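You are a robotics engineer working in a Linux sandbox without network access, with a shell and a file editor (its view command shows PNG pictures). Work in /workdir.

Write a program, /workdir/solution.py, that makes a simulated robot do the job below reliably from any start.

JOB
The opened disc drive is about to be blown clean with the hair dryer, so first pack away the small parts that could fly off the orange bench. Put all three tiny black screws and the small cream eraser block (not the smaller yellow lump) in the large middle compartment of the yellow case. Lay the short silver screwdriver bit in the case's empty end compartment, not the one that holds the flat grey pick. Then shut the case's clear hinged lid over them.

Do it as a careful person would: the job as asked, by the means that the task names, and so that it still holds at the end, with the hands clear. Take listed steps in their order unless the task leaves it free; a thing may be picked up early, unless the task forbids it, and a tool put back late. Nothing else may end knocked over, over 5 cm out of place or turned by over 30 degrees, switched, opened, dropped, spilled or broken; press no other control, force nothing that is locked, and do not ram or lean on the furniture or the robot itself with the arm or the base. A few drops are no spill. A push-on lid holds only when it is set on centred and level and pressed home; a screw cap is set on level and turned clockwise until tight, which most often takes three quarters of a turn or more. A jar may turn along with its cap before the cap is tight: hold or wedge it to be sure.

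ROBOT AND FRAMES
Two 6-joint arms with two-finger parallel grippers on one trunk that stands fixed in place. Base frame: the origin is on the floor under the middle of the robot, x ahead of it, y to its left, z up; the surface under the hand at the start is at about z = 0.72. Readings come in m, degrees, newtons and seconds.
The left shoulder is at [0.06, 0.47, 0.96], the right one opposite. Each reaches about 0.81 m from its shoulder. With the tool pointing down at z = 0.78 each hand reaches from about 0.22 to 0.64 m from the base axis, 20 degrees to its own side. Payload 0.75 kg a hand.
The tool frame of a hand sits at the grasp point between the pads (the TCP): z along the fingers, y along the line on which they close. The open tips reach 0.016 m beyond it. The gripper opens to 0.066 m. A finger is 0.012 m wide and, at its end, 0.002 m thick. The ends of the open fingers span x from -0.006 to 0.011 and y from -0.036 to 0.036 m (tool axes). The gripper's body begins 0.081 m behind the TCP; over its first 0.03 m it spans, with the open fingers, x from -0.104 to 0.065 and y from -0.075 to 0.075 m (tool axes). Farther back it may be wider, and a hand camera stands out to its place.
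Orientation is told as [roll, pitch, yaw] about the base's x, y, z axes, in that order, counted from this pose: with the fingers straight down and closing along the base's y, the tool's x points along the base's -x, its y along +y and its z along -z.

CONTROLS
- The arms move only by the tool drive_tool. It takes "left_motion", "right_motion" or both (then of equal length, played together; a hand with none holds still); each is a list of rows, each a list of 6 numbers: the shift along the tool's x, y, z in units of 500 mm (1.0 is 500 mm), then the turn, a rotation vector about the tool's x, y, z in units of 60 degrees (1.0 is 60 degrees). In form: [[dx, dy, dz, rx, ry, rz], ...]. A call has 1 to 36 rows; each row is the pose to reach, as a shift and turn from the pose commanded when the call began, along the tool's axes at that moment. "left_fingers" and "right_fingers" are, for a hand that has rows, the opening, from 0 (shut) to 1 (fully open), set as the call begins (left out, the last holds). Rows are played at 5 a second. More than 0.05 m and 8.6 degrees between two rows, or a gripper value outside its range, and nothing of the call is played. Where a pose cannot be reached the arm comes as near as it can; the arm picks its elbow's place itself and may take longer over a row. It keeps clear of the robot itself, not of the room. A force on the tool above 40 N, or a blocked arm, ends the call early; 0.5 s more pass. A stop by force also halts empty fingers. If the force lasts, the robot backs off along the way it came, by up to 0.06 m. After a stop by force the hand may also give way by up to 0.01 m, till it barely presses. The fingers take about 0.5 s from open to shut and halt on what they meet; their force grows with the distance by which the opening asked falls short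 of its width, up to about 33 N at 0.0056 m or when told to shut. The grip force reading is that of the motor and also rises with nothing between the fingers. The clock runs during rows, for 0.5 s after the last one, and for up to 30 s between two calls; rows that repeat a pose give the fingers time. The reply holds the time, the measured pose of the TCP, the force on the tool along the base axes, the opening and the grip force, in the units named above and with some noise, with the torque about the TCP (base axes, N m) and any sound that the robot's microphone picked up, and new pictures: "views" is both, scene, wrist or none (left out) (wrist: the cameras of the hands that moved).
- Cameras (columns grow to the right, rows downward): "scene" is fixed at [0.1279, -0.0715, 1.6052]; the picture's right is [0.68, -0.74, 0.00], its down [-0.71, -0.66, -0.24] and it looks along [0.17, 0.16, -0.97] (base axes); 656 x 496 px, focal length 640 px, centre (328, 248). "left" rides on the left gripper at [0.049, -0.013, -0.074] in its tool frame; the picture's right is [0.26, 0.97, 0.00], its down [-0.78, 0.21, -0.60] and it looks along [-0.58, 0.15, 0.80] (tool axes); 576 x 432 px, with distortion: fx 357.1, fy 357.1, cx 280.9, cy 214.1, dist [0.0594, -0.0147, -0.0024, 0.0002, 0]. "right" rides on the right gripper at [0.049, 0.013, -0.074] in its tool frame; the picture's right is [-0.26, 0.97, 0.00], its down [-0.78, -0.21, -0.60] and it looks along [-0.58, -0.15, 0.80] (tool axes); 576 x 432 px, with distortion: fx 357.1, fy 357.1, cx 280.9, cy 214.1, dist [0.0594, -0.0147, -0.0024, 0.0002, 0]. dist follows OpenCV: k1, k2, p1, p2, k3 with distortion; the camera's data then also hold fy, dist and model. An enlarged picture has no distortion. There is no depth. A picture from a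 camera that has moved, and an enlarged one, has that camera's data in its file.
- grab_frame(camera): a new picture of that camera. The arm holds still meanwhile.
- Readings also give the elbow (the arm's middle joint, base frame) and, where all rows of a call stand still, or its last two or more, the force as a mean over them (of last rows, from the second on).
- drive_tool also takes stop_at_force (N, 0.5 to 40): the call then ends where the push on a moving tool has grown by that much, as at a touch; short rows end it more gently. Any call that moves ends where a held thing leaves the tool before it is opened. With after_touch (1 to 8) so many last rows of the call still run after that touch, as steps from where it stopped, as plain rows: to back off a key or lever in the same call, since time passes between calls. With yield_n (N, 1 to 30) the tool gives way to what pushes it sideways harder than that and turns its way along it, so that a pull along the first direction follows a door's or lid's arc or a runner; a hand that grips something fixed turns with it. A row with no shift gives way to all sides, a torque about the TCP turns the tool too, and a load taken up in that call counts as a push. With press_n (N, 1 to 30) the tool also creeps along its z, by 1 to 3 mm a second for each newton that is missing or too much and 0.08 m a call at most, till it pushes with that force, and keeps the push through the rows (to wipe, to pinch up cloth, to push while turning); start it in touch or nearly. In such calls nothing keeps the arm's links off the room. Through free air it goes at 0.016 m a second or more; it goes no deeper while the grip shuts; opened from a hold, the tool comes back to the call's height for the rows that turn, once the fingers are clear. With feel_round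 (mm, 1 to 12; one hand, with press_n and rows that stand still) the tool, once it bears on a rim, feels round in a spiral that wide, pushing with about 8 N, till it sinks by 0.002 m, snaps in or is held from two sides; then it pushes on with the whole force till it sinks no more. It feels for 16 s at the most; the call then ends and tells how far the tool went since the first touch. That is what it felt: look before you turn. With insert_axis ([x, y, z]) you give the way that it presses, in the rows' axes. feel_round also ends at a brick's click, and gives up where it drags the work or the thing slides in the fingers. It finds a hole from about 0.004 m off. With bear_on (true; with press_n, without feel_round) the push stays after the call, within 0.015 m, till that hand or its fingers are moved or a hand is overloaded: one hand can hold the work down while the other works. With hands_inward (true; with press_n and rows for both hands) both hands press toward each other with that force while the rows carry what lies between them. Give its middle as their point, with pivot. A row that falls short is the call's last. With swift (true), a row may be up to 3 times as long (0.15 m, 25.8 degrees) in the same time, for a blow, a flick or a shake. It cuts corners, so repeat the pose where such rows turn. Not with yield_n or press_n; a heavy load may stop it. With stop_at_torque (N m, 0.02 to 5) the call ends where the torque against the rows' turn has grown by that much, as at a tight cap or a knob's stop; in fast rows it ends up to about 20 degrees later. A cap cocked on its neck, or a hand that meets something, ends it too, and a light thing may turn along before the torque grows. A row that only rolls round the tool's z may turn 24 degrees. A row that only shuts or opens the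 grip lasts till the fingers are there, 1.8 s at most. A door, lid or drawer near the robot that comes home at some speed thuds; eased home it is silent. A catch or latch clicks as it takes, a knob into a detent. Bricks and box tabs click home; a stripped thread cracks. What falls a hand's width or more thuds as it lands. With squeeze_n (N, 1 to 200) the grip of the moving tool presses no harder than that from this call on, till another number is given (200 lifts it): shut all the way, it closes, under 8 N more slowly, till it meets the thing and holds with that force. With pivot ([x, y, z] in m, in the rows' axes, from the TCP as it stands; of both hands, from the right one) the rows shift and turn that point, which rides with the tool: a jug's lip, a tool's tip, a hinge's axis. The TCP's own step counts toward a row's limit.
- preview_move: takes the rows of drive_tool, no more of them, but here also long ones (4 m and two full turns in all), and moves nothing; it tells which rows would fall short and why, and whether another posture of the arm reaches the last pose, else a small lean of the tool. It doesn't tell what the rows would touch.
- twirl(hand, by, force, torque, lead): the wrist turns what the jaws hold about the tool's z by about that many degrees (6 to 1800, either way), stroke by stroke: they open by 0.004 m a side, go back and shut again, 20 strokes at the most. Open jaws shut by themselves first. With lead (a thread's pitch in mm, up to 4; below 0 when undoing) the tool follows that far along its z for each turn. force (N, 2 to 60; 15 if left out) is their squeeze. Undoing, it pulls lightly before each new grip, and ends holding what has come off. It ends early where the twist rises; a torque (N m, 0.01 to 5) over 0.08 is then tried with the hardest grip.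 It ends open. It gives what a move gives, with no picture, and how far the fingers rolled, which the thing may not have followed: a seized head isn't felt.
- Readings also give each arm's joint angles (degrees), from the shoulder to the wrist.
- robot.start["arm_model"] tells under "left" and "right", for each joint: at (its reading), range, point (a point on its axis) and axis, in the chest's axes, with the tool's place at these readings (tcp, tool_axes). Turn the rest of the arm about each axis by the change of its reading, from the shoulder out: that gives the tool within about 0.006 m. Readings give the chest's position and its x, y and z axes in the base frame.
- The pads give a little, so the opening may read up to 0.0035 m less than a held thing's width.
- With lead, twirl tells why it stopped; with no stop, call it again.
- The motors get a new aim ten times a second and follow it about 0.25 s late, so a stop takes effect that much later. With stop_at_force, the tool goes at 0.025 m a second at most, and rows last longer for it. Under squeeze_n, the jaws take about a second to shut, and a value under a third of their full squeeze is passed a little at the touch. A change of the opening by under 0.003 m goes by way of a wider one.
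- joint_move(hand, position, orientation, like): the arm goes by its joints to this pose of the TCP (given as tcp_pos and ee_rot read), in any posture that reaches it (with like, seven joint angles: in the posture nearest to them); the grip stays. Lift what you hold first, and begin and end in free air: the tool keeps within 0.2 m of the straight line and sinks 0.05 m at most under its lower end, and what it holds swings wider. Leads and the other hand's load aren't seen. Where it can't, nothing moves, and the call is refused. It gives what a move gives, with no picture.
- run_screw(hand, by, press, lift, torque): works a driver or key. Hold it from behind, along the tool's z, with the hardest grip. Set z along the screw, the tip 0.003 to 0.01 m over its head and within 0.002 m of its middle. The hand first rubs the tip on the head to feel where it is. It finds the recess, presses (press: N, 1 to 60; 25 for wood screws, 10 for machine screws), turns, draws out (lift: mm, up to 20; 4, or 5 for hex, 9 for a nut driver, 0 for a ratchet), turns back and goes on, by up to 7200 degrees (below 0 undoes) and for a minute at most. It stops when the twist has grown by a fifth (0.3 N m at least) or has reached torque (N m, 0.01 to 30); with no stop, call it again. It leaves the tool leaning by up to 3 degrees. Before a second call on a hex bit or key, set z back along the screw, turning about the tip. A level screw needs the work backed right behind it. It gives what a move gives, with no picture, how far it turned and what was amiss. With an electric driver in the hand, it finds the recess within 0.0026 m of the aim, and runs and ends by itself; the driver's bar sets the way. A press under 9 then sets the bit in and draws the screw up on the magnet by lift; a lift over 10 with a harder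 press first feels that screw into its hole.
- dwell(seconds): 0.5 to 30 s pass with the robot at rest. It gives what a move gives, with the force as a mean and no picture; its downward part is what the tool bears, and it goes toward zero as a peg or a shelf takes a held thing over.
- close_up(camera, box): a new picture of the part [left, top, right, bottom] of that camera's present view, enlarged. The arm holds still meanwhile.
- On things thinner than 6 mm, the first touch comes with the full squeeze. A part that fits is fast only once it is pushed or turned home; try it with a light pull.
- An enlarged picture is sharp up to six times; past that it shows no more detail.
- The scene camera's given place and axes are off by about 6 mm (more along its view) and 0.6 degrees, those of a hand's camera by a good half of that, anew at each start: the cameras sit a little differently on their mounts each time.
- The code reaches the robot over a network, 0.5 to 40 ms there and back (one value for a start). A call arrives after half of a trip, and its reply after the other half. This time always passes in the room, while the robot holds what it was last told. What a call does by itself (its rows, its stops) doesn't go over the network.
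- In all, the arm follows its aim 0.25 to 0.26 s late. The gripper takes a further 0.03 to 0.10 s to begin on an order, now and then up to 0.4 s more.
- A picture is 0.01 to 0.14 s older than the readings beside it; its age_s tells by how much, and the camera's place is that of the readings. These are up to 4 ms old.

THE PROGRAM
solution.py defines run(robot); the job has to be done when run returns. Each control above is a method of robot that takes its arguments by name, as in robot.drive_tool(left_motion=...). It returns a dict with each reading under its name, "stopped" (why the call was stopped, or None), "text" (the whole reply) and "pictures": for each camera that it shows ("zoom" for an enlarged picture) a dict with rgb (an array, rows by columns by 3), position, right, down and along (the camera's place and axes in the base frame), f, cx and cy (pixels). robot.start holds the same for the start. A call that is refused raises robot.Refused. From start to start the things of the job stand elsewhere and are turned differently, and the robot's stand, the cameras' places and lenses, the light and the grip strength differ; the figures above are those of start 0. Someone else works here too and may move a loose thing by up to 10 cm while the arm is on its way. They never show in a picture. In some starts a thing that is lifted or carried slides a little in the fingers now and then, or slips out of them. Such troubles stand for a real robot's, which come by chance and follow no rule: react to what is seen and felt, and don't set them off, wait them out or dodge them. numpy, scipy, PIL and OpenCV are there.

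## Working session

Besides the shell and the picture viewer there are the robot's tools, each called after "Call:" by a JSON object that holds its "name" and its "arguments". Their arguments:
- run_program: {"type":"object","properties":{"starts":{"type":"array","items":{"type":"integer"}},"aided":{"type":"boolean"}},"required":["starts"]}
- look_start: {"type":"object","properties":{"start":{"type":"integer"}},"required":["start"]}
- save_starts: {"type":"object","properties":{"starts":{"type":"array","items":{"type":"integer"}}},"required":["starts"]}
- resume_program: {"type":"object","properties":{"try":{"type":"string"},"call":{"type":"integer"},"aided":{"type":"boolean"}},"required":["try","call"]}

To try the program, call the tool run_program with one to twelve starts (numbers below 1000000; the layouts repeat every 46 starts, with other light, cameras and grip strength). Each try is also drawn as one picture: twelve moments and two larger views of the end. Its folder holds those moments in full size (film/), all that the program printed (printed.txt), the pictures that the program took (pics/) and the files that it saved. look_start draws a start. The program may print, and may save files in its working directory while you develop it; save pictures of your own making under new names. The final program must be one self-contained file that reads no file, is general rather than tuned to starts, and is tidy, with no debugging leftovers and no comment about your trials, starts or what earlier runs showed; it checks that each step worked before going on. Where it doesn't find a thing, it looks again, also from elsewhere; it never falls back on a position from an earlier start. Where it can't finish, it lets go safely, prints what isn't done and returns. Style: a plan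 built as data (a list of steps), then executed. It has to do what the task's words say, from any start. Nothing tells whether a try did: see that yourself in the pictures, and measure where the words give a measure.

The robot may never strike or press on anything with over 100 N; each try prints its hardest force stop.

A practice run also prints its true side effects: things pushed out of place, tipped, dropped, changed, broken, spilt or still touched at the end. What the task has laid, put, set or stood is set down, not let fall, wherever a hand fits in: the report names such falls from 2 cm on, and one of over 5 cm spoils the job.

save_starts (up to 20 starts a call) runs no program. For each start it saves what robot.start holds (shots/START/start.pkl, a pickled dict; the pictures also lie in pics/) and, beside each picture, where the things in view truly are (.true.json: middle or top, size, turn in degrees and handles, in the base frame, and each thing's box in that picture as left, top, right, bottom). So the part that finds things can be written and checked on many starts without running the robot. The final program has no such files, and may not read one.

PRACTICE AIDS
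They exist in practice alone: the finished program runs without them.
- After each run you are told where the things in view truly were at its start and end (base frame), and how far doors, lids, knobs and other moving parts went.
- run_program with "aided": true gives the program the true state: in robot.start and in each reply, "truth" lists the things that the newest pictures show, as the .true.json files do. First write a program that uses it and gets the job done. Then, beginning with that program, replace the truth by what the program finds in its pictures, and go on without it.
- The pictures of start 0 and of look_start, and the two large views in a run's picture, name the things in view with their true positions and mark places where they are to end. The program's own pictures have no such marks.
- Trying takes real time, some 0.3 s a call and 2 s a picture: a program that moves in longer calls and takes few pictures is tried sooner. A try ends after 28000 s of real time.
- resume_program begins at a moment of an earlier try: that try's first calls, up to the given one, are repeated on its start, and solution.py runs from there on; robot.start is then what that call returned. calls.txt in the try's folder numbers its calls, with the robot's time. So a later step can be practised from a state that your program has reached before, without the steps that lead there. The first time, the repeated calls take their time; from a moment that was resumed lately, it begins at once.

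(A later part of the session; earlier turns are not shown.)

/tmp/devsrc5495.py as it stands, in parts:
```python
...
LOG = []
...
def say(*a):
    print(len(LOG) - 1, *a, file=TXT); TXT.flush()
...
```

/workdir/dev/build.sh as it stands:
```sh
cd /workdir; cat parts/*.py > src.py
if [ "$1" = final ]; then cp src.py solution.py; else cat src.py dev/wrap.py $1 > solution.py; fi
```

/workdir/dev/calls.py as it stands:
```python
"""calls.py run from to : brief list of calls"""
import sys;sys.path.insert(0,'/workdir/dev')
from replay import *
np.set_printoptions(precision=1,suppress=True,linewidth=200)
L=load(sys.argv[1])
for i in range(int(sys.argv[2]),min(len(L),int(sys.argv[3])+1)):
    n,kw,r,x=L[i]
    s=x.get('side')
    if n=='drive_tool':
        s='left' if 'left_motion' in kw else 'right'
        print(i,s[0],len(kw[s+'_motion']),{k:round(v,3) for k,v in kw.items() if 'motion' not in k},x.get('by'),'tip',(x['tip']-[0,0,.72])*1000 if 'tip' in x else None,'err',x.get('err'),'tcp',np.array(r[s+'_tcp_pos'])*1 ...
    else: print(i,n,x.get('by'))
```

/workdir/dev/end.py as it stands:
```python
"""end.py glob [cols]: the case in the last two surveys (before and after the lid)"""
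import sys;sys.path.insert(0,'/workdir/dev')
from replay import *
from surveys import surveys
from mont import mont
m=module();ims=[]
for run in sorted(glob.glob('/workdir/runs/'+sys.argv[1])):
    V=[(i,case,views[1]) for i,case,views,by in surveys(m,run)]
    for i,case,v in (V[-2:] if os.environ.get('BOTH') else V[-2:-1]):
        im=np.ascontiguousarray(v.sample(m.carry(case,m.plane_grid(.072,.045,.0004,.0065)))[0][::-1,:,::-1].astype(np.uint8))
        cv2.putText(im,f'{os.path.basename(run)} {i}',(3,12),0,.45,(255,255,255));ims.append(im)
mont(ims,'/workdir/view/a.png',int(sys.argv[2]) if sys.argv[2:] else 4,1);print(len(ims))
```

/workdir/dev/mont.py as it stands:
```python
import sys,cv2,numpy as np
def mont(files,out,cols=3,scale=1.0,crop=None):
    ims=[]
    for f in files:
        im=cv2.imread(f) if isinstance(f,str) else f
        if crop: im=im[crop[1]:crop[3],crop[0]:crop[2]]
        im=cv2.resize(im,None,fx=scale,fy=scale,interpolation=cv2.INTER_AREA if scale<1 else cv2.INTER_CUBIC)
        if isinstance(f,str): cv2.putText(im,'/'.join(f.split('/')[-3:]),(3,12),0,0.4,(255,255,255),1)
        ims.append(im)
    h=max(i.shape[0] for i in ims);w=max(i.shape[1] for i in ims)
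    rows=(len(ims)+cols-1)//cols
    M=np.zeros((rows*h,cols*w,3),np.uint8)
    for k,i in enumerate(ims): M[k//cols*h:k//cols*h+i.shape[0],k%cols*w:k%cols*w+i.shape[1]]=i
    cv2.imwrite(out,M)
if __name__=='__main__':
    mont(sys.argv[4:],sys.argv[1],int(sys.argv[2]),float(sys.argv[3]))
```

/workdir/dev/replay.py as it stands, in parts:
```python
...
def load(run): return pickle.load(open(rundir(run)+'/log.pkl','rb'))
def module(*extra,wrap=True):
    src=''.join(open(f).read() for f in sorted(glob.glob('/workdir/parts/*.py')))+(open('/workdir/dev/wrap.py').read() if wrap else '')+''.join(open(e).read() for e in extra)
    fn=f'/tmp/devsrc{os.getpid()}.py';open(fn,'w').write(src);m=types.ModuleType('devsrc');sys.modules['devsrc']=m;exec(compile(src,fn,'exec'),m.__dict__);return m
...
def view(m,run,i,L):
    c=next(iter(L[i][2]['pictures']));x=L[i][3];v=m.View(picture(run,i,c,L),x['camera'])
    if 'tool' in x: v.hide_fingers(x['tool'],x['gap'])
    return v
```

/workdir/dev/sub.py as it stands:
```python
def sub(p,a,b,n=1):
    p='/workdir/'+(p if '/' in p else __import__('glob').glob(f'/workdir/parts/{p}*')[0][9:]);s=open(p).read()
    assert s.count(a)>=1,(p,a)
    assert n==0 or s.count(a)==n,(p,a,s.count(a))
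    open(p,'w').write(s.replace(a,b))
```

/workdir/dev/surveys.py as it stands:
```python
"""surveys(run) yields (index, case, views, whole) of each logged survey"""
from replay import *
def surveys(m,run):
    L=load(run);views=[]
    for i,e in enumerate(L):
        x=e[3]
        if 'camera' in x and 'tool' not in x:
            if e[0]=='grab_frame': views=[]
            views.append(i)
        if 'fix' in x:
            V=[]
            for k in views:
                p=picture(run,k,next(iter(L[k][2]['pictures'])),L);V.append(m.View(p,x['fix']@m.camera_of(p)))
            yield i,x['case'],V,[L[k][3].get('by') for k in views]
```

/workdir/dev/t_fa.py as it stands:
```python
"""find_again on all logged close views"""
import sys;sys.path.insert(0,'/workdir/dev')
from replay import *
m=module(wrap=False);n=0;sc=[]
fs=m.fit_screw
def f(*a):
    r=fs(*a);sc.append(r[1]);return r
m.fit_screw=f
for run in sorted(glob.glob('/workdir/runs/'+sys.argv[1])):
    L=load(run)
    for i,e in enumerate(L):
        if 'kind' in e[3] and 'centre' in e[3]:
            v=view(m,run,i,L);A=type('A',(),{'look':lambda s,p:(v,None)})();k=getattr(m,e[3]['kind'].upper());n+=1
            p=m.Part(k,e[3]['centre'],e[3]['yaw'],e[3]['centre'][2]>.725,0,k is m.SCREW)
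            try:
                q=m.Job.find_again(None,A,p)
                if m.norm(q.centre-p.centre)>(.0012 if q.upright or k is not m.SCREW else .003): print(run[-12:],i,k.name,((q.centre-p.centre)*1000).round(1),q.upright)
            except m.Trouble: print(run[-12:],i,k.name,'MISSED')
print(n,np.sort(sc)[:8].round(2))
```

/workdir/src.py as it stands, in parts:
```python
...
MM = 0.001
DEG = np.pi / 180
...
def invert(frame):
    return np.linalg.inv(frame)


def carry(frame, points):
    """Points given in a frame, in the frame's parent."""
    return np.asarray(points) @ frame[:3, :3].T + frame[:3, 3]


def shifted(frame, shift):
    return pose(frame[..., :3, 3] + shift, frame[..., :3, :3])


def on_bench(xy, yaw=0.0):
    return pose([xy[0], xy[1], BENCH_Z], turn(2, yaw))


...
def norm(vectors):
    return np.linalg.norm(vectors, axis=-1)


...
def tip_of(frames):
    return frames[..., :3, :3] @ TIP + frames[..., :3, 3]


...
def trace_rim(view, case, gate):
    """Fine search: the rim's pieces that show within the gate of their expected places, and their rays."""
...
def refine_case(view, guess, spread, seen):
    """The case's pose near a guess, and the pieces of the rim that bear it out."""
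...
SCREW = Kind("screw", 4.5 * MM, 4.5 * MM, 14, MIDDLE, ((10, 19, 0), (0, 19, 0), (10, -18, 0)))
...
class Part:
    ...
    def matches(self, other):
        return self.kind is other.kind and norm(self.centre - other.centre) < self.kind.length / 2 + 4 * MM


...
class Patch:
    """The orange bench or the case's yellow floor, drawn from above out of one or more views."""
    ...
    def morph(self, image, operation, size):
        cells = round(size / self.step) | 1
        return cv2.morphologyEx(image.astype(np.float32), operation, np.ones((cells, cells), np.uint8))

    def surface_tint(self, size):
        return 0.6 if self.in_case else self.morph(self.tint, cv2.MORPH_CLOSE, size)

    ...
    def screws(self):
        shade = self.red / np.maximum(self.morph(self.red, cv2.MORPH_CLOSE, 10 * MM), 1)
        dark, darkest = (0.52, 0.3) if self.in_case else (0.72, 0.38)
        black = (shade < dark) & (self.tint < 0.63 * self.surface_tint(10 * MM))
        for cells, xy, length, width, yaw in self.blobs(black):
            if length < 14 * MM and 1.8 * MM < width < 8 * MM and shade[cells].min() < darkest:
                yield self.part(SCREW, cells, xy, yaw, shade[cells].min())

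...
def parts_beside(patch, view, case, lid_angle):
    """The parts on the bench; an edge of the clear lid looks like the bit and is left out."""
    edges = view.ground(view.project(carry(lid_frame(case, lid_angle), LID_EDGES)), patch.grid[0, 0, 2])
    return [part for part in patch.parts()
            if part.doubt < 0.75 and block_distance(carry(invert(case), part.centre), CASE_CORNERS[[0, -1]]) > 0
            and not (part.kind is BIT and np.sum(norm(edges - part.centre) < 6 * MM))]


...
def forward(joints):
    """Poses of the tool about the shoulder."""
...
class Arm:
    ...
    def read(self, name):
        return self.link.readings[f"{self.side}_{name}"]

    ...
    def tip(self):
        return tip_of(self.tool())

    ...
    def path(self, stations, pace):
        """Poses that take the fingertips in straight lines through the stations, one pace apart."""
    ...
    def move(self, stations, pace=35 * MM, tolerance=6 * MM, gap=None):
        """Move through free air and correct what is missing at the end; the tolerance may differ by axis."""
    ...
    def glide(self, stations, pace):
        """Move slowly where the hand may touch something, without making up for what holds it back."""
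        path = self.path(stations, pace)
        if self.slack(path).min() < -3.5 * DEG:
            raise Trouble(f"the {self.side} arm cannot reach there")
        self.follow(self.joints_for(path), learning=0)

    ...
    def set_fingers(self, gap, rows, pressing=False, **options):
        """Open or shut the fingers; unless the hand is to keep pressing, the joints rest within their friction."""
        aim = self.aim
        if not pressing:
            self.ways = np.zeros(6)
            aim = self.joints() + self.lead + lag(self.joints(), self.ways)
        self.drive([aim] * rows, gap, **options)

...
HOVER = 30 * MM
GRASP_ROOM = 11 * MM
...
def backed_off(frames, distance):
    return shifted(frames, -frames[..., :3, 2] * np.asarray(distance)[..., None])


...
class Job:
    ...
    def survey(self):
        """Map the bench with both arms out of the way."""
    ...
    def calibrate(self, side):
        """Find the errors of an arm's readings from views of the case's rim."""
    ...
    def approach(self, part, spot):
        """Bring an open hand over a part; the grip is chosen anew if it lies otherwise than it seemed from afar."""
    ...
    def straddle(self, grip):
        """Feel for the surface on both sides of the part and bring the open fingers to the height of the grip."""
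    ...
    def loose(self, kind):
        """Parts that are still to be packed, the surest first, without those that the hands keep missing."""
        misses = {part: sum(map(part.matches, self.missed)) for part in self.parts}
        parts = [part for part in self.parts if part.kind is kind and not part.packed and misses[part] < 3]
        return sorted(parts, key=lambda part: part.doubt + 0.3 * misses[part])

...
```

View /workdir/view/a.png

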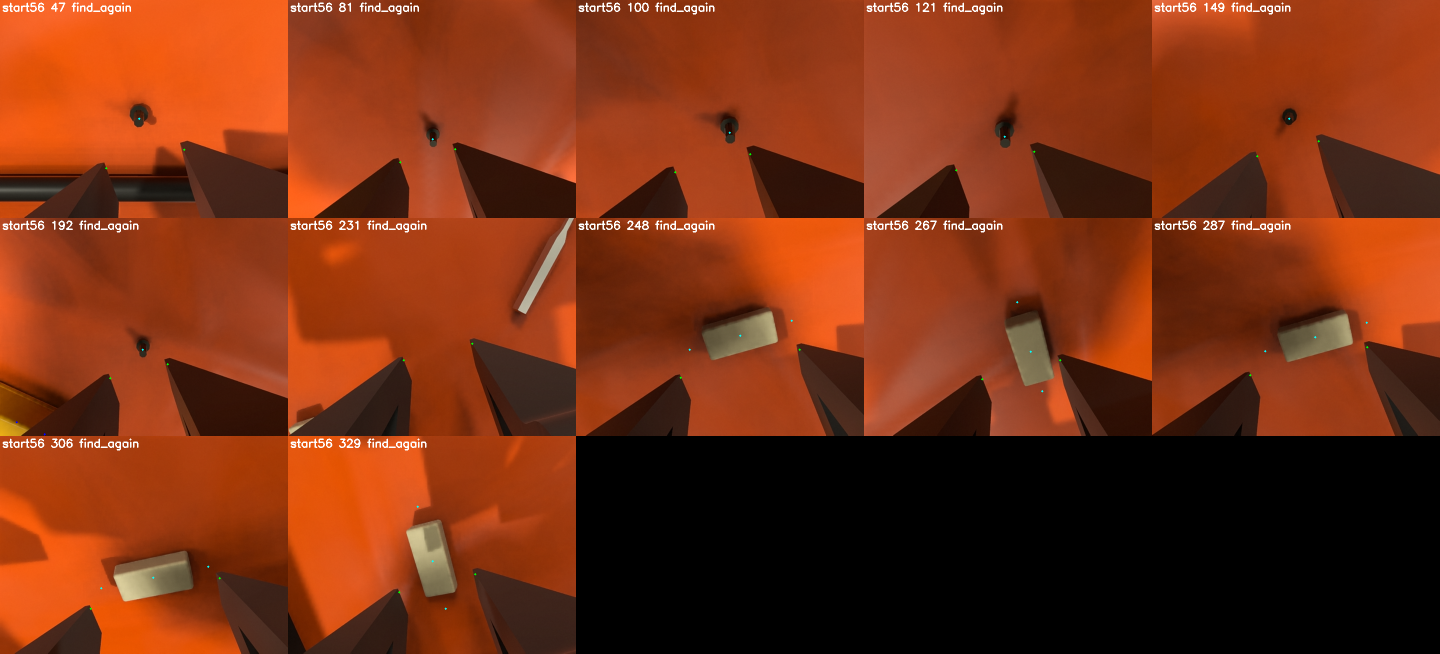

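```bash
cd /workdir && cat > dev/t_touch.py <<'E'
import sys,re;sys.path.insert(0,'/workdir/dev')
from replay import *
m=module();R=[]
for run in sorted(sum([glob.glob('/workdir/runs/'+g) for g in sys.argv[1:]],[])):
    L=load(run);out={'left':[],'right':[]}
    for l in open(run+'/dev.txt'):
        if '  touch' in l:
            i=int(l.split()[0]);x=L[i][3];z=float(l.split('[')[1].split(']')[0].split()[2])
            if x['tip'][2]>.735: continue
            F=m.forward(x['q']);rw=m.norm(F[:2,3]-F[:2,2]*.2);rt=m.norm(F[:2,3])
            out[x['side']].append((rt,z));R.append((hash((run,x['side'])),rw,rt,z,x['q'][0]*(1 if x['side']=='left' else -1),*x['q'][1:]))
    print(os.path.basename(run),' | '.join(s[0]+' '+' '.join('%d:%.1f'%(r*100,z) for r,z in sorted(o)[:9]) for s,o in out.items()))
R=np.array(R);np.set_printoptions(precision=2,suppress=True)
for name,A in (('1',np.c_[np.ones(len(R))]),('rw',np.c_[np.ones(len(R)),R[:,1]-.5]),('rt',np.c_[np.ones(len(R)),R[:,2]-.5]),('rt2',np.c_[np.ones(len(R)),R[:,2]-.5,(R[:,2]-.5)**2]),('rt,waist',np.c_[np.ones(len(R)),R[:,2]-.5,R[:,4]]),('rt,spin',np.c_[np.ones(len(R)),R[:,2]-.5,np.cos(R[:,9]),np.sin(R[:,9])])):
    c=np.linalg.lstsq(A,R[:,3],rcond=None)[0];print(name,c,np.std(R[:,3]-A@c).round(2))
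E
python dev/t_touch.py '020*' '023*'; for s in 57 60 61 62 66; do echo == $s; grep -v "!!\|cal \|glide\|case off" runs/023_start$s/dev.txt | grep -B4 -A1 TROUBLE | cut -c1-200; done
```

```text
020_start52 l 57:1.1 59:0.9 | r 39:0.9 64:4.3 66:3.9
020_start53 l 38:-0.2 39:-0.2 44:-0.3 | r 46:1.6 55:2.8
020_start54 l 43:1.4 57:2.0 | r 52:0.9 56:0.8 64:1.2
020_start55 l 39:0.4 42:0.6 53:0.7 54:0.2 | r 59:1.1
023_start56 l  | r 42:0.9 48:3.9 56:4.6 56:4.4 56:5.0 56:4.7 56:4.3 56:5.1 57:5.1
023_start57 l 51:0.7 55:0.8 | r 48:-0.4 52:-0.1 56:-0.1 56:-0.3
023_start58 l 56:0.2 | r 47:1.0 58:1.1 65:1.5 67:1.5
023_start59 l 36:1.2 49:1.4 56:1.8 | r 41:1.1 59:0.4
023_start60 l 42:-0.1 43:0.4 50:-1.2 53:0.4 53:0.6 | r 57:0.3
023_start61 l 42:0.5 50:0.3 53:-0.6 53:-0.5 | r 67:0.0
023_start62 l 44:1.3 50:1.4 | r 53:0.5 54:1.5 56:1.6 57:1.7
023_start63 l 38:0.4 | r 48:0.8 53:1.4 61:0.4 63:1.7
023_start64 l 49:1.7 | r 47:1.3 49:1.1 55:1.2 57:1.3
023_start65 l 53:1.5 | r 48:0.3 53:-0.1 61:0.3 66:0.5
023_start66 l 42:1.0 48:0.8 51:1.2 54:1.2 | r 64:0.8 65:0.3
023_start67 l 40:1.0 45:0.6 53:0.8 | r 45:-0.3 47:-0.1
1 [1.26] 1.46
rw [1.19 8.43] 1.38
rt [1.1  5.59] 1.4
rt2 [  1.2    6.52 -19.49] 1.4
rt,waist [-0.8   4.48 -2.22] 1.31
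rt,spin [ 1.34  4.73 -0.41  0.25] 1.38
== 57
11 survey [477.85 -68.4 ] -0.3 lid 110 s(537,-264|0.19) s(318,28|0.21) s(299,41|0.37) b(497,-445|0.15) b(448,80|0.01) e(428,125|0.04) s?(-54,28|1.27)
41 grip screw [ 537.  -264.5] right [315.   0.   0.] t 0.7
44   seen screw [ 1.   -1.68] 0.0 up 0.9
49   touch [ 1.16  0.63 -0.14]
54 TROUBLE the screw is not properly in the fingers
65 survey [477.87 -68.39] -0.2 lid 110 s(538,-389|0.24) s(318,28|0.22) s(299,41|0.36) b(497,-445|0.15) b(448,80|0.01) e(428,125|0.04)
--
145   holds 0.001 z 34
150   holds 0.001 z 26
164 survey [477.87 -68.38] -0.2 lid 110 b(497,-445|0.15) b(448,80|0.01) e(428,125|0.04) s+(9,-17|1.23) s+(0,16|1.22) s+(14,19|1.29)
164 grip eraser [428.88 125.4 ] right [  0. -40.  10.] t 2.1
167 TROUBLE the eraser is not where it was seen
178 survey [477.87 -68.37] -0.2 lid 110 b(497,-445|0.15) b(448,80|0.01) e(428,125|0.04) s+(9,-17|1.22) s+(0,16|1.23) s+(14,19|1.29) s?(-54,28|1.30)
== 60
77 survey [455.86  -1.83] 45.0 lid 109 s(248,-5|0.16) s(416,69|0.14) s(411,240|0.48) b(247,71|0.02) e(329,122|0.04) s?(54,-31|1.29) s+(7,18|1.12)
77 grip screw [416.5  69.5] left [225.  -5.   0.] t 1.2
80   seen screw [ 0.84 -0.98] 0.0 up 0.89
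84   touch [-0.22 -0.3   0.56]
91 TROUBLE the screw is not properly in the fingers
104 survey [455.84  -1.84] 45.1 lid 109 s(248,-5|0.16) s(408,60|0.15) s(411,240|0.50) b(247,71|0.02) e(329,122|0.04) s+(7,19|1.15)
== 61
200   holds 0.0056 z 31
207   holds 0.0056 z 23
223 survey [488.18  42.9 ] 45.8 lid 110 s(334,430|0.60) b(714,-277|0.11) s+(6,16|1.23) s+(14,18|1.22) e+(-9,-14|1.06) b+(-44,4|1.14)
223 grip screw [334.  430.5] left [75. 10.  0.] t 0.6
226 TROUBLE the screw is not where it was seen
239 survey [488.19  42.89] 45.9 lid 110 b(714,-277|0.11) s+(6,16|1.23) s+(14,18|1.22) e+(-9,-14|1.06) b+(-44,4|1.14)
== 62
113   handlook left [490.05 -28.04] s(257,59|0.21) b(287,23|0.03) e(359,139|0.06) s+(9,14|1.21)
113 grip screw [257.75  59.5 ] right [135.  10.   0.] t 1.3
117   seen screw [-0.38 -0.1 ] 0.0 up 0.96
122   touch [0.09 1.34 1.63]
128 TROUBLE the right arm stopped: stopped in row 3 (right hand): the held thing left the tool; the commanded pose is now the measured one
139 survey [490.04 -28.02] 44.6 lid 110 s(257,60|0.21) b(288,23|0.03) e(359,139|0.06) s+(9,14|1.21)
== 66
80 survey [459.48   3.91] 45.5 lid 109 s(615,-122|0.14) s(264,-7|0.18) b(300,116|0.02) e(388,113|0.06) s+(9,21|1.17)
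80 grip screw [ 615.25 -122.5 ] right [210. -25.   0.] t 0.5
83   seen screw [ 1.32 -1.5 ] 0.0 up 0.87
87   touch [1.91 1.02 0.35]
92 TROUBLE the screw is not properly in the fingers
107 survey [459.47   3.9 ] 45.5 lid 109 s(613,-125|0.15) s(264,-7|0.19) s(688,29|0.55) b(300,116|0.02) e(388,113|0.06) s+(9,21|1.18)
```

```bash
cd /workdir && python dev/end.py '023*'
```

```text
12
```

View /workdir/view/a.png

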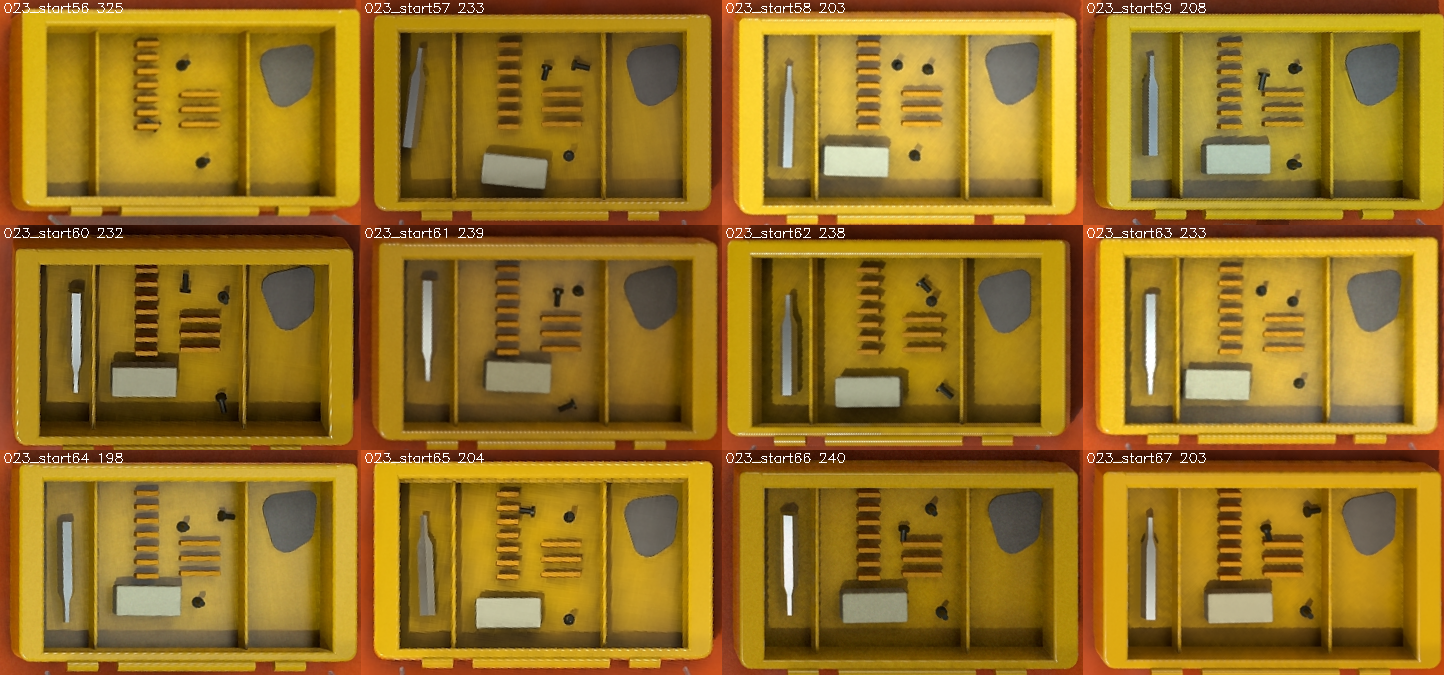

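```bash
cd /workdir && cat > /tmp/a.py <<'E'
import sys;sys.path.insert(0,'/workdir/dev')
from replay import *
m=module();np.set_printoptions(precision=1,suppress=True,linewidth=200);MM=m.MM;DEG=m.DEG
for run in ('023_start56','020_start52','020_start53'):
    L=load(run);print(run,np.array(L[0][2]['chest axes'])[2]*1000)
    print(' cal q',*[ (e[3]['joints']/DEG).round().astype(int) for e in L if e[3].get('by')=='calibrate' and e[3].get('side')=='right'])
    for i,e in enumerate(L):
        x=e[3]
        if x.get('by')=='sight_case' and x['side']=='right':
            v=view(m,run,i,L);v.clear[:]=1
            f,p=m.refine_case(v,x['case'],np.r_[[6*MM]*3,[1*DEG]*3],m.trace_rim(v,x['case'],4*MM))
            d=m.invert(x['case'])@f;print('  ',i,'case',d[:3,3]/MM,m.Rotation.from_matrix(d[:3,:3]).as_rotvec()/DEG,len(p),x['joints']/DEG)
        if x.get('by')=='find_again' and x['side']=='right' and i<260: print('  ',i,'grip',x['joints']/DEG)
E
python /tmp/a.py; python dev/calls.py 023_start56 82 84 | cut -c1-200;  for a in "57 49 54" "60 84 91" "62 122 128" "66 87 92"; do set -- $a; echo $1; python dev/calls.py 023_start$1 $2 $3 | sed 's/tip None err None//; s/right_fingers/f/; s/left_fingers/f/' | cut -c1-170; done
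```

```text
023_start56 [   0.    0. 1000.]
 cal q [ 34  31  89  34  43 152] [ 74  45  60 -23  71 141] [ 49   4 127  27  37  -1] [57 34 78 -5 84 -3] [ 55  16 115 -43  37 -59] [  40   25   96    8   36 -160]
   47 grip [ 24.3  34.  100.8   0.9  46.2   6.9]
   61 case [ 0.1  0.8 -0.8] [-0.  -1.7 -0.5] 24 [ 50.9  47.9  72.2   2.7  56.5 -27.5]
   81 grip [63.8 52.8 62.3 -0.1 61.6  2.8]
   100 grip [65.  54.5 59.3 -4.4 64.9 53.4]
   121 grip [ 62.2  54.   60.    4.2  63.8 -46.3]
   149 grip [ 59.   54.1  60.6  10.2  62.  112.8]
   165 case [ 0.2  0.9 -0.9] [-0.1 -1.5 -0.3] 25 [ 52.4  49.1  69.4   0.7  62.7 -24.8]
   192 grip [63.4 42.6 83.   0.4 55.6 16.1]
   204 case [-0.5 -0.4  0.6] [-0.4  0.7 -0.7] 17 [48.7 45.4 76.8  0.8 59.2 46.4]
   231 grip [ 62.4  54.7  61.6   7.3  45.1 145.4]
   248 grip [65.5 57.1 53.5  7.5 68.2 57.1]
020_start52 [   0.    0. 1000.]
 cal q [ 49  34  83 -11  33 157] [ 34  52  50  30  67 119] [35 48 54 21 91  3] [ 54  18 107 -24  50  -3] [ 52  52  50 -30  80 -91] [  40   31   88   -8   29 -144]
   80 grip [ 21.2  28.6 110.8   1.4  39.9  -6.8]
   94 case [0.  0.3 0.4] [-0.3 -0.2  0.4] 15 [46.6 56.9 54.4 -5.1 59.6 37.1]
   118 grip [  62.9   54.5   68.4  -24.3   25.2 -140.2]
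   131 case [-1.5  0.9 -1.2] [-0.6 -0.1 -0.1] 21 [  46.1   50.4   68.4  -12.6   50.7 -123.5]
   184 grip [ 69.9  56.   59.9 -15.9  41.2  49.9]
   192 case [-0.3  1.1 -1.9] [-0.6  1.2 -0.1] 17 [ 44.6  47.8  72.6  10.2  52.  -47.9]
020_start53 [   0.    0. 1000.]
 cal q [ 59  26  97 -12  31 154] [ 36  53  47  30  77 140] [40 32 84 26 78 -1] [ 57   6 125 -23  42 -14] [  55   26   97  -24   32 -152] [  31   52   44   14   84 -150]
   42 grip [ 32.8  32.5 109.5  46.4  31.5  86.3]
   55 case [0.1 0.1 0.7] [-0.1  0.2 -0.2] 17 [48.8 52.2 63.   7.1 68.3 47. ]
   77 grip [ 55.8  50.1  68.    5.   57.7 -20.7]
   88 case [-0.3  0.6  0.3] [-0.5 -1.  -0.7] 20 [ 51.   46.2  75.2   6.   54.6 -26.7]
82 r 7 {} move/straddle tip [307.9  37.   12.7] err [ 1.5 -0.8 -0.8] tcp [311.8  34.4 747.5] F [ -9.9 -18.1   5.4] gap 15.1 0.0  
83 r 6 {} move/straddle tip [307.6  38.6   5.1] err [ 0.6 -0.1  0.1] tcp [311.5  36.  739.9] F [ -8.7 -18.9   6.5] gap 15.1 0.1  
84 r 2 {} glide/g tip [308.2  40.    5.2] err [1.2 1.3 4.7] tcp [312.1  37.3 740. ] F [ -5.5 -11.2  11.2] gap 15.1 0.0  
57
49 r 2 {} glide/g tip [ 539.2 -265.5   -0.1] err [1.2 0.6 2.9] tcp [ 543.9 -266.2  737.4] F [ 3.2 -0.3  8.5] gap 15.6 0.1  
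50 r 6 {} move/straddle tip [ 537.6 -266.5    1.3] err [-0.4 -0.3 -1.4] tcp [ 542.4 -267.2  738.8] F [ 9.   3.2 -8.7] gap 16.0 0.1  
51 r 2 {} move/straddle tip [ 537.9 -266.3    3.3] err [-0.1 -0.1  0.7] tcp [ 542.7 -266.9  740.8] F [ 5.9  2.6 -7.4] gap 16.0 0.1  
52 r 3 {'squeeze_n': 200, 'f': 0.021} None  tcp [ 543.7 -266.8  740.8] F [ 9.6  4.7 -1.8] gap 2.0 0.1  
53 r 6 {'squeeze_n': 14, 'f': 0.0} None  tcp [ 543.6 -266.7  740.9] F [ 7.8  2.5 -2. ] gap 0.0 26.1  
54 r 9 {} move/lift tip [ 539.8 -265.6   32. ] err [1.8 0.5 0. ] tcp [ 544.4 -266.3  769.5] F [13.   6.2 -7.7] gap 0.0 25.9  
60
84 l 2 {} glide/g tip [417.4  67.9   1. ] err [-0.2 -0.3  3.6] tcp [421.5  75.2 733.6] F [-9.4  8.6  9.9] gap 15.7 0.1  
85 l 4 {} move/straddle tip [419.3  66.5   4.9] err [ 1.7 -1.7  1.5] tcp [423.4  73.8 737.5] F [ 10.1 -11.7  -8.4] gap 15.7 0.1  
86 l 2 {} move/straddle tip [418.7  67.    3.9] err [ 1.  -1.2  0.5] tcp [422.7  74.3 736.5] F [  8.7 -10.5  -8.5] gap 15.7 0.0  
87 l 2 {} move/straddle tip [418.7  67.1   4. ] err [ 1.  -1.1  0.6] tcp [422.7  74.4 736.6] F [  8.2 -10.6  -8.2] gap 15.7 0.1  
88 l 2 {} move/straddle tip [417.9  68.2   3.5] err [ 0.3 -0.   0.1] tcp [422.   75.5 736.1] F [ 10.  -11.2  -8.6] gap 15.7 0.0  
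89 l 3 {'squeeze_n': 200, 'f': 0.021} None  tcp [421.   76.5 736.3] F [-6.9  8.3 -1.2] gap 2.0 0.1  
90 l 6 {'squeeze_n': 14, 'f': 0.0} None  tcp [421.1  76.3 736.5] F [ 0.4  0.4 -0.1] gap 0.0 26.3  
91 l 9 {} move/lift tip [415.6  69.8  31.6] err [-0.3 -0.2 -0.4] tcp [420.2  77.2 764.1] F [ 13.7 -13.4  -8.1] gap 0.0 25.6  
62
122 r 2 {} glide/g tip [256.9  61.3   2.6] err [0.1 1.3 4.6] tcp [266.9  58.4 741.5] F [ 1.5  3.9 11.9] gap 16.3 2.4  
123 r 4 {} move/straddle tip [256.3  59.7   2.8] err [-0.5 -0.3 -1.8] tcp [266.3  56.9 741.7] F [12.  24.3 -8.4] gap 15.6 0.1  
124 r 2 {} move/straddle tip [256.3  59.8   3.1] err [-0.5 -0.2 -1.5] tcp [266.3  56.9 742. ] F [ 7.8 16.4 -8.9] gap 15.6 0.0  
125 r 2 {} move/straddle tip [258.6  61.8   5.9] err [1.9 1.8 1.3] tcp [268.5  58.8 744.8] F [ 1.2  0.4 -7.5] gap 15.6 0.1  
126 r 2 {} move/straddle tip [257.   60.7   5.1] err [0.3 0.7 0.5] tcp [267.   57.8 744. ] F [ 6.  13.  -8.9] gap 15.6 0.0  
127 r 3 {'squeeze_n': 200, 'f': 0.021} None  tcp [267.3  58.8 745.5] F [ -6.9 -13.   -0.1] gap 2.0 2.9  
128 r 6 {'squeeze_n': 14, 'f': 0.0} None  tcp [268.2  59.4 748.5] F [-0.5  0.1  0.3] gap 0.0 24.7 stopped in row 3 (right hand): the held thing left the tool; the command
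66
87 r 2 {} glide/g tip [ 620.1 -122.     2.7] err [1.9 1.  3.4] tcp [ 612.4 -110.5  743.1] F [13.1  8.3  7.7] gap 15.1 0.1  
88 r 4 {} move/straddle tip [ 619.7 -121.8    3.5] err [ 1.5  1.2 -0.6] tcp [ 612.  -110.3  743.9] F [ 23.3  16.1 -10.5] gap 15.1 0.0  
89 r 2 {} move/straddle tip [ 618.2 -123.     3.5] err [-0.   0.1 -0.5] tcp [ 610.6 -111.4  743.9] F [11.4  7.4 -8.2] gap 15.1 0.1  
90 r 3 {'squeeze_n': 200, 'f': 0.021} None  tcp [ 609.4 -112.2  743.5] F [-14.2 -10.5  -0.3] gap 2.3 0.1  
91 r 6 {'squeeze_n': 14, 'f': 0.0} None  tcp [ 612.6 -110.2  753.2] F [-2.3 -1.6  3. ] gap 0.0 25.8  
92 r 9 {} move/lift tip [ 606.8 -129.7   32.1] err [-0.1 -0.2  0.1] tcp [ 599.4 -118.2  772.4] F [22.8 14.5 -8.1] gap 0.0 25.9  
```

```bash
cd /workdir && cat > /tmp/b.py <<'E'
import sys;sys.path.insert(0,'/workdir/dev')
from replay import *
from collections import defaultdict
D=defaultdict(list)
for run in sorted(sum([glob.glob('/workdir/runs/'+g) for g in sys.argv[1:]],[])):
    L=load(run)
    for i,(n,kw,r,x) in enumerate(L[:-1]):
        for s in ('left','right'):
            if abs(kw.get(s+'_fingers',0)*66-1.4)<.01 and L[i+1][1].get(s+'_fingers')==0:
                r2=L[i+1][2];f=r[s+'_finger_force']
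                D[(round(r[s+'_finger_gap']*1000,1),0 if f<.5 else round(f))].append(r2[s+'_finger_gap']>.0005)
print(*[f'{k}:{sum(v)}/{len(v)}' for k,v in sorted(D.items())])
E
python /tmp/b.py '020*' '023*'; python /tmp/b.py '019*'; python dev/calls.py 023_start56 125 133 | sed 's/tip None err None//; s/right_fingers/f/' | cut -c1-150
```

```text
(0.9, 33):1/1 (1.0, 32):2/2 (1.7, 3):1/1 (1.7, 4):1/1 (1.7, 5):1/1 (1.8, 2):1/1 (1.8, 3):7/7 (1.8, 4):5/5 (1.8, 5):1/1 (1.9, 0):0/1 (1.9, 2):5/5 (1.9, 3):7/7 (1.9, 4):3/3 (2.0, 0):1/3 (2.0, 3):1/2 (2.1, 0):1/1 (2.2, 0):3/3 (2.3, 0):1/2 (2.4, 0):2/2 (2.7, 0):2/2 (3.2, 13):1/1 (3.4, 8):1/1
(0.9, 0):0/1 (1.2, 22):2/2 (1.6, 3):1/1 (1.6, 4):18/18 (1.6, 5):2/2 (1.8, 1):9/9 (1.8, 2):48/49 (1.8, 3):17/17 (1.8, 4):1/1 (1.9, 2):2/2 (1.9, 3):8/8 (1.9, 4):7/7 (1.9, 5):2/2 (2.0, 0):1/1 (2.0, 3):2/2 (2.1, 2):2/2 (2.2, 0):48/49 (2.3, 0):1/2 (2.4, 0):61/63 (2.8, 0):9/9
125 r 2 {} glide/g tip [305.1  39.1   4.9] err [-0.2 -0.3  4.4] tcp [307.6  36.8 739.9] F [-13.5 -25.7  11.6] gap 15.9 2.6  
126 r 2 {} move/straddle tip [305.   39.1   4.9] err [-0.3 -0.3 -2.4] tcp [307.5  36.8 739.9] F [-3.2 -4.5  3. ] gap 15.4 0.6  
127 r 2 {} move/straddle tip [304.9  39.    4.9] err [-0.4 -0.4 -2.4] tcp [307.4  36.7 739.9] F [ -7.4 -13.    3.2] gap 15.0 0.0  
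128 r 2 {} move/straddle tip [305.   39.    4.9] err [-0.3 -0.4 -2.4] tcp [307.6  36.7 739.9] F [-1.6 -5.1  2.6] gap 15.0 0.0  
129 r 4 {} move/straddle tip [304.8  41.    7.3] err [-0.5  1.6  0. ] tcp [307.3  38.6 742.3] F [ 1.6  2.9 -9. ] gap 15.0 0.0  
130 r 2 {} move/straddle tip [305.9  40.2   8.4] err [0.6 0.8 1.1] tcp [308.4  37.9 743.4] F [ 6.9 12.9 -8.6] gap 15.0 0.1  
131 r 3 {'squeeze_n': 200, 'f': 0.021} None  tcp [308.5  37.7 743.9] F [-3.2 -3.8 -2.5] gap 1.9 0.0  
132 r 6 {'squeeze_n': 14, 'f': 0.0} None  tcp [308.8  37.9 744.2] F [-2.2 -3.5 -2.8] gap 0.0 21.4  
133 r 8 {} move/lift tip [307.1  38.5  33.1] err [1.2 1.2 1.1] tcp [309.5  36.1 768.1] F [11.6 22.1 -8.1] gap 0.0 21.2  
```

```bash
cd /workdir && cat > dev/g5.py <<'E'

WAYS = dict(R=[(1.4, 200), (0, 14)], B=[(1.7, 5), (0, 14)], C=[(0, 5)], D=[(0, 14)], E=[(3.2, 5), (0, 14)])
def trial(robot):
    job = Job(robot); job.survey(); job.calibrate('left'); job.calibrate('right')
    rng = np.random.default_rng(int(abs(job.room.case[0, 3]) * 1e5))
    part = None; used = []; c = 0
    for n in range(70):
        if len(LOG) > 1700: break
        try:
            if part is None:
                if n: job.survey()
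                ps = [p for p in job.loose(SCREW) if p.doubt < .35 and not p.in_case and not any(norm(p.centre - u) < 12 * MM for u in used)]
                if not ps: break
                part = ps[0]
            job.tried = []
            try: grip = job.approach(part, SCREW.spots[0])
            except Trouble: job.missed.append(part); raise
            arm = grip.arm; part = grip.part
            if not part.upright: used.append(part.centre); part = None; continue
            holding = job.straddle(grip)
            rd = lambda: (round(arm.read('finger_gap') / MM, 1), round(arm.read('finger_force'), 1), round(float(arm.tip()[2] - tip_of(holding)[2]) / MM, 1))
            for cyc in range(8):
                way = list(WAYS)[c % len(WAYS)]; c += 1; res = []; k = len(LOG); off = (holding[:3, :3].T @ (arm.tip() - tip_of(holding)) / MM).round(1)
                for g, s in WAYS[way]:
                    arm.set_fingers(g * MM, 3 if g else 5, bool(res), squeeze_n=s); res.append(rd())
                ok = res[-1][0] > .5
                say('TRY', k, 'ok' if ok else 'FAIL', way, round(grip.pitch / DEG), cyc, off, res, part.centre[:2] / MM)
                if ok: holding = shifted(holding, holding[:3, 1] * (holding[:3, 1] @ (arm.tip() - tip_of(holding))))
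                arm.set_fingers(grip.width + GRASP_ROOM, 2, True, squeeze_n=200)
                if not ok or abs(res[-1][2] - res[0][2]) > 2: break
                if cyc < 7: arm.move([shifted(holding, holding[:3, 1] * rng.choice([-1, 1]) * rng.uniform(.5, 1.5) * MM)], 3 * MM, np.array([1.3, 1.3, 1.0]) * MM)
            arm.glide([backed_off(holding, HOVER)], 10 * MM)
        except Trouble:
            part = None
E
python - <<'E'
import sys; sys.path.insert(0,'/workdir/dev')
from sub import sub
sub('70','if surface > 4.5 * MM:','if surface > 6.5 * MM:')
E
bash dev/build.sh dev/g5.py; cat dev/dbg.py | head -30; python dev/dbg.py 020_start53:9:355:-10 020_start53:9:325:180
```

```text
"""dbg.py run:idx:x:y[:half] (x=c for the case) ... rgb, black mask, pale mask"""
import sys;sys.path.insert(0,'/workdir/dev')
from replay import *
from surveys import surveys
from mont import mont
m=module();ims=[];masks=[]
ob=m.Patch.blobs
def blobs(s,mask): masks.append(mask);return ob(s,mask)
m.Patch.blobs=blobs
for a in sys.argv[1:]:
    run,idx,x,y,*h=a.split(':');h=float(h[0])/1000 if h else .04;L=load(run)
    if 'tool' in L[int(idx)][3]: V=[view(m,run,int(idx),L)];W=V;case=L[int(idx)][3]['case']
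    else: case,views=[(c,v) for i,c,v,by in surveys(m,run) if i==int(idx)][0];V=views[3:];W=views[1:2]
    p=m.Patch(W,case,.057,.034,.00025,True) if x=='c' else m.Patch(V,m.on_bench((float(x)/1000,float(y)/1000)),h,h,.0005 if len(V)>1 else .0002)
    rgb=np.zeros(p.grid.shape,np.float32)
    for v in (W if x=='c' else V): r,c=v.sample(p.grid);rgb[c]=r[c]
    masks.clear();print(a,[(q.kind.name,(q.centre*1000).round()[:2],round(float(q.doubt),2)) for q in p.parts()])
    mk=np.stack([masks[0]*255,masks[1]*160,~p.clear*255],-1)
    for im in (rgb[...,::-1],mk): ims.append(cv2.resize(im[::-1].astype(np.uint8),None,fx=390/im.shape[1],fy=390/im.shape[1],interpolation=cv2.INTER_NEAREST))
mont(ims,'/workdir/view/a.png',4,1)
020_start53:9:355:-10 []
020_start53:9:325:180 []
```

```bash
cd /workdir && cat > dev/t_scr.py <<'E'
"""first survey of each run: measures of the screws that were later gripped there"""
import sys;sys.path.insert(0,'/workdir/dev')
from replay import *
from surveys import surveys
m=module()
for run in sorted(sum([glob.glob('/workdir/runs/'+g) for g in sys.argv[1:]],[])):
    L=load(run);i,case,views,by=next(iter(surveys(m,run)));C=[]
    for e in L:
        if e[3].get('kind')=='screw' and not any(m.norm(e[3]['centre']-c)<.02 for c in C): C.append(e[3]['centre'])
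    out=[]
    for c in C:
        p=m.Patch(views[3:],m.on_bench(c),.03,.03,.0005);sh=p.red/np.maximum(p.morph(p.red,cv2.MORPH_CLOSE,.01),1);t=p.tint/p.surface_tint(.01)
        near=m.norm(p.grid-c)<.008;out.append('%s %.2f %.2f a%d/%d'%('Y' if any(m.norm(q.centre-c)<.008 for q in p.screws()) else 'NO',sh[near].min(),t[near].min(),((sh<.72)&(t<.63)&near).sum()/4,((sh<.72)&near).sum()/4))
    print(os.path.basename(run)[9:],' | '.join(out))
E
python dev/t_scr.py '020*' '023*'
```

```text
52 Y 0.17 0.27 a11/26 | Y 0.18 0.14 a13/23 | Y 0.18 0.19 a14/25
53 Y 0.20 0.04 a13/20 | NO 0.24 0.52 a4/21 | NO 0.27 0.64 a0/21
54 Y 0.20 0.30 a12/23 | Y 0.22 0.34 a11/25 | Y 0.19 0.23 a12/23
55 Y 0.19 0.37 a8/28 | Y 0.21 0.06 a11/23 | Y 0.24 0.28 a9/20
56 Y 0.17 0.24 a12/22 | Y 0.23 0.34 a10/23 | Y 0.23 0.28 a10/22
57 Y 0.19 0.12 a12/26 | Y 0.21 0.12 a10/20 | NO 0.98 0.96 a0/0 | Y 0.22 0.16 a10/22
58 Y 0.23 0.14 a8/19 | Y 0.21 0.09 a12/20 | Y 0.28 0.11 a7/19
59 Y 0.15 0.21 a14/28 | Y 0.20 0.19 a12/25 | Y 0.22 0.27 a9/28
60 Y 0.10 0.20 a14/33 | Y 0.14 0.20 a14/30 | Y 0.15 0.06 a15/32
61 Y 0.18 0.38 a7/24 | Y 0.20 0.26 a7/20 | Y 0.27 0.19 a9/23
62 Y 0.17 0.07 a10/27 | Y 0.18 0.17 a12/28 | Y 0.21 0.44 a7/30
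63 Y 0.22 0.45 a5/22 | Y 0.26 0.24 a8/22 | NO 0.30 0.43 a4/22
64 Y 0.17 0.14 a16/22 | Y 0.21 0.31 a12/24 | Y 0.21 0.10 a10/27
65 Y 0.15 0.22 a8/21 | Y 0.16 0.05 a11/22 | Y 0.26 0.39 a5/20
66 Y 0.16 0.14 a13/25 | Y 0.16 0.34 a11/29 | Y 0.18 0.06 a12/27
67 Y 0.13 0.26 a12/24 | Y 0.19 0.21 a8/28 | Y 0.21 0.45 a6/24
```

```bash
cd /workdir && cat > dev/t_cand.py <<'E'
"""distinct candidates over all surveys of each run that were never gripped"""
import sys;sys.path.insert(0,'/workdir/dev')
from replay import *
from surveys import surveys
m=module()
for run in sorted(sum([glob.glob('/workdir/runs/'+g) for g in sys.argv[1:]],[])):
    L=load(run);T=[e[3]['centre'] for e in L if 'kind' in e[3]];F=[];n=0
    for i,case,views,by in list(surveys(m,run))[:-1:2]:
        p=m.Patch(views[3:],m.on_bench(m.WORK_MIDDLE),*m.WORK_HALF,.0005);ps=m.parts_beside(p,views[0],case,110*m.DEG);n+=1
        if n==1: first=''.join(q.kind.name[0] for q in ps if any(m.norm(q.centre-c)<.012 for c in T))
        for q in ps:
            if any(m.norm(q.centre-c)<.012 for c in T): continue
            for f in F:
                if f[0].matches(q): f.append(q);break
            else: F.append([q])
    print(os.path.basename(run)[9:],first,n,*['%s(%d,%d|%.2f)x%d'%(f[0].kind.name[0],*m.carry(m.invert(case),f[0].centre)[:2]*1000,min(q.doubt for q in f),len(f)) for f in F],flush=True)
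E
python - <<'E'
import sys; sys.path.insert(0,'/workdir/dev')
from sub import sub
sub('30','''        black = (shade < dark) & (self.tint < 0.63 * self.surface_tint(10 * MM))
''','''        tinted = 0.63 if self.in_case else np.maximum(1.25 - shade, 0.63)
        black = (shade < dark) & (self.tint < tinted * self.surface_tint(10 * MM))
''')
E
bash dev/build.sh dev/g5.py; (python dev/t_cand.py '020*' '023_start5*' > view/f1.txt & python dev/t_cand.py '023_start6*' > view/f2.txt; wait); cat view/f1.txt view/f2.txt; python dev/t_fa.py '02[03]*' | tail -20 | cut -c1-200
```

```text
52 ssseb 3 s(-196,167|0.37)x2
53 ssseb 3
54 sssbe 3
55 ssseb 3 b(-86,-385|0.17)x3
56 sss 6 s(180,-142|0.36)x3 b(-31,-378|0.37)x5 e(-49,171|0.10)x4 b(-3,185|0.01)x6
57 sssbe 4 b(21,-376|0.15)x4
58 sssbe 3 b(-55,-379|0.32)x3
59 sssbe 3
60 sssbe 4 s(-103,194|0.40)x3 s(-25,41|0.60)x3
61 sssbe 4 b(-72,-385|0.10)x4
62 sssbe 4
63 sssbe 3
64 sssbe 3 s(175,-145|0.31)x1
65 sssbe 3 s(418,99|0.46)x3
66 sssbe 4 s(190,-160|0.73)x2 s(184,-145|0.54)x3 s(180,-139|0.63)x4 s(200,-158|0.55)x1
67 sssbe 3 s(193,-158|0.37)x3 s(163,382|0.51)x3
92 [0.64 0.74 0.74 0.79 0.8  0.81 0.83 0.84]
```

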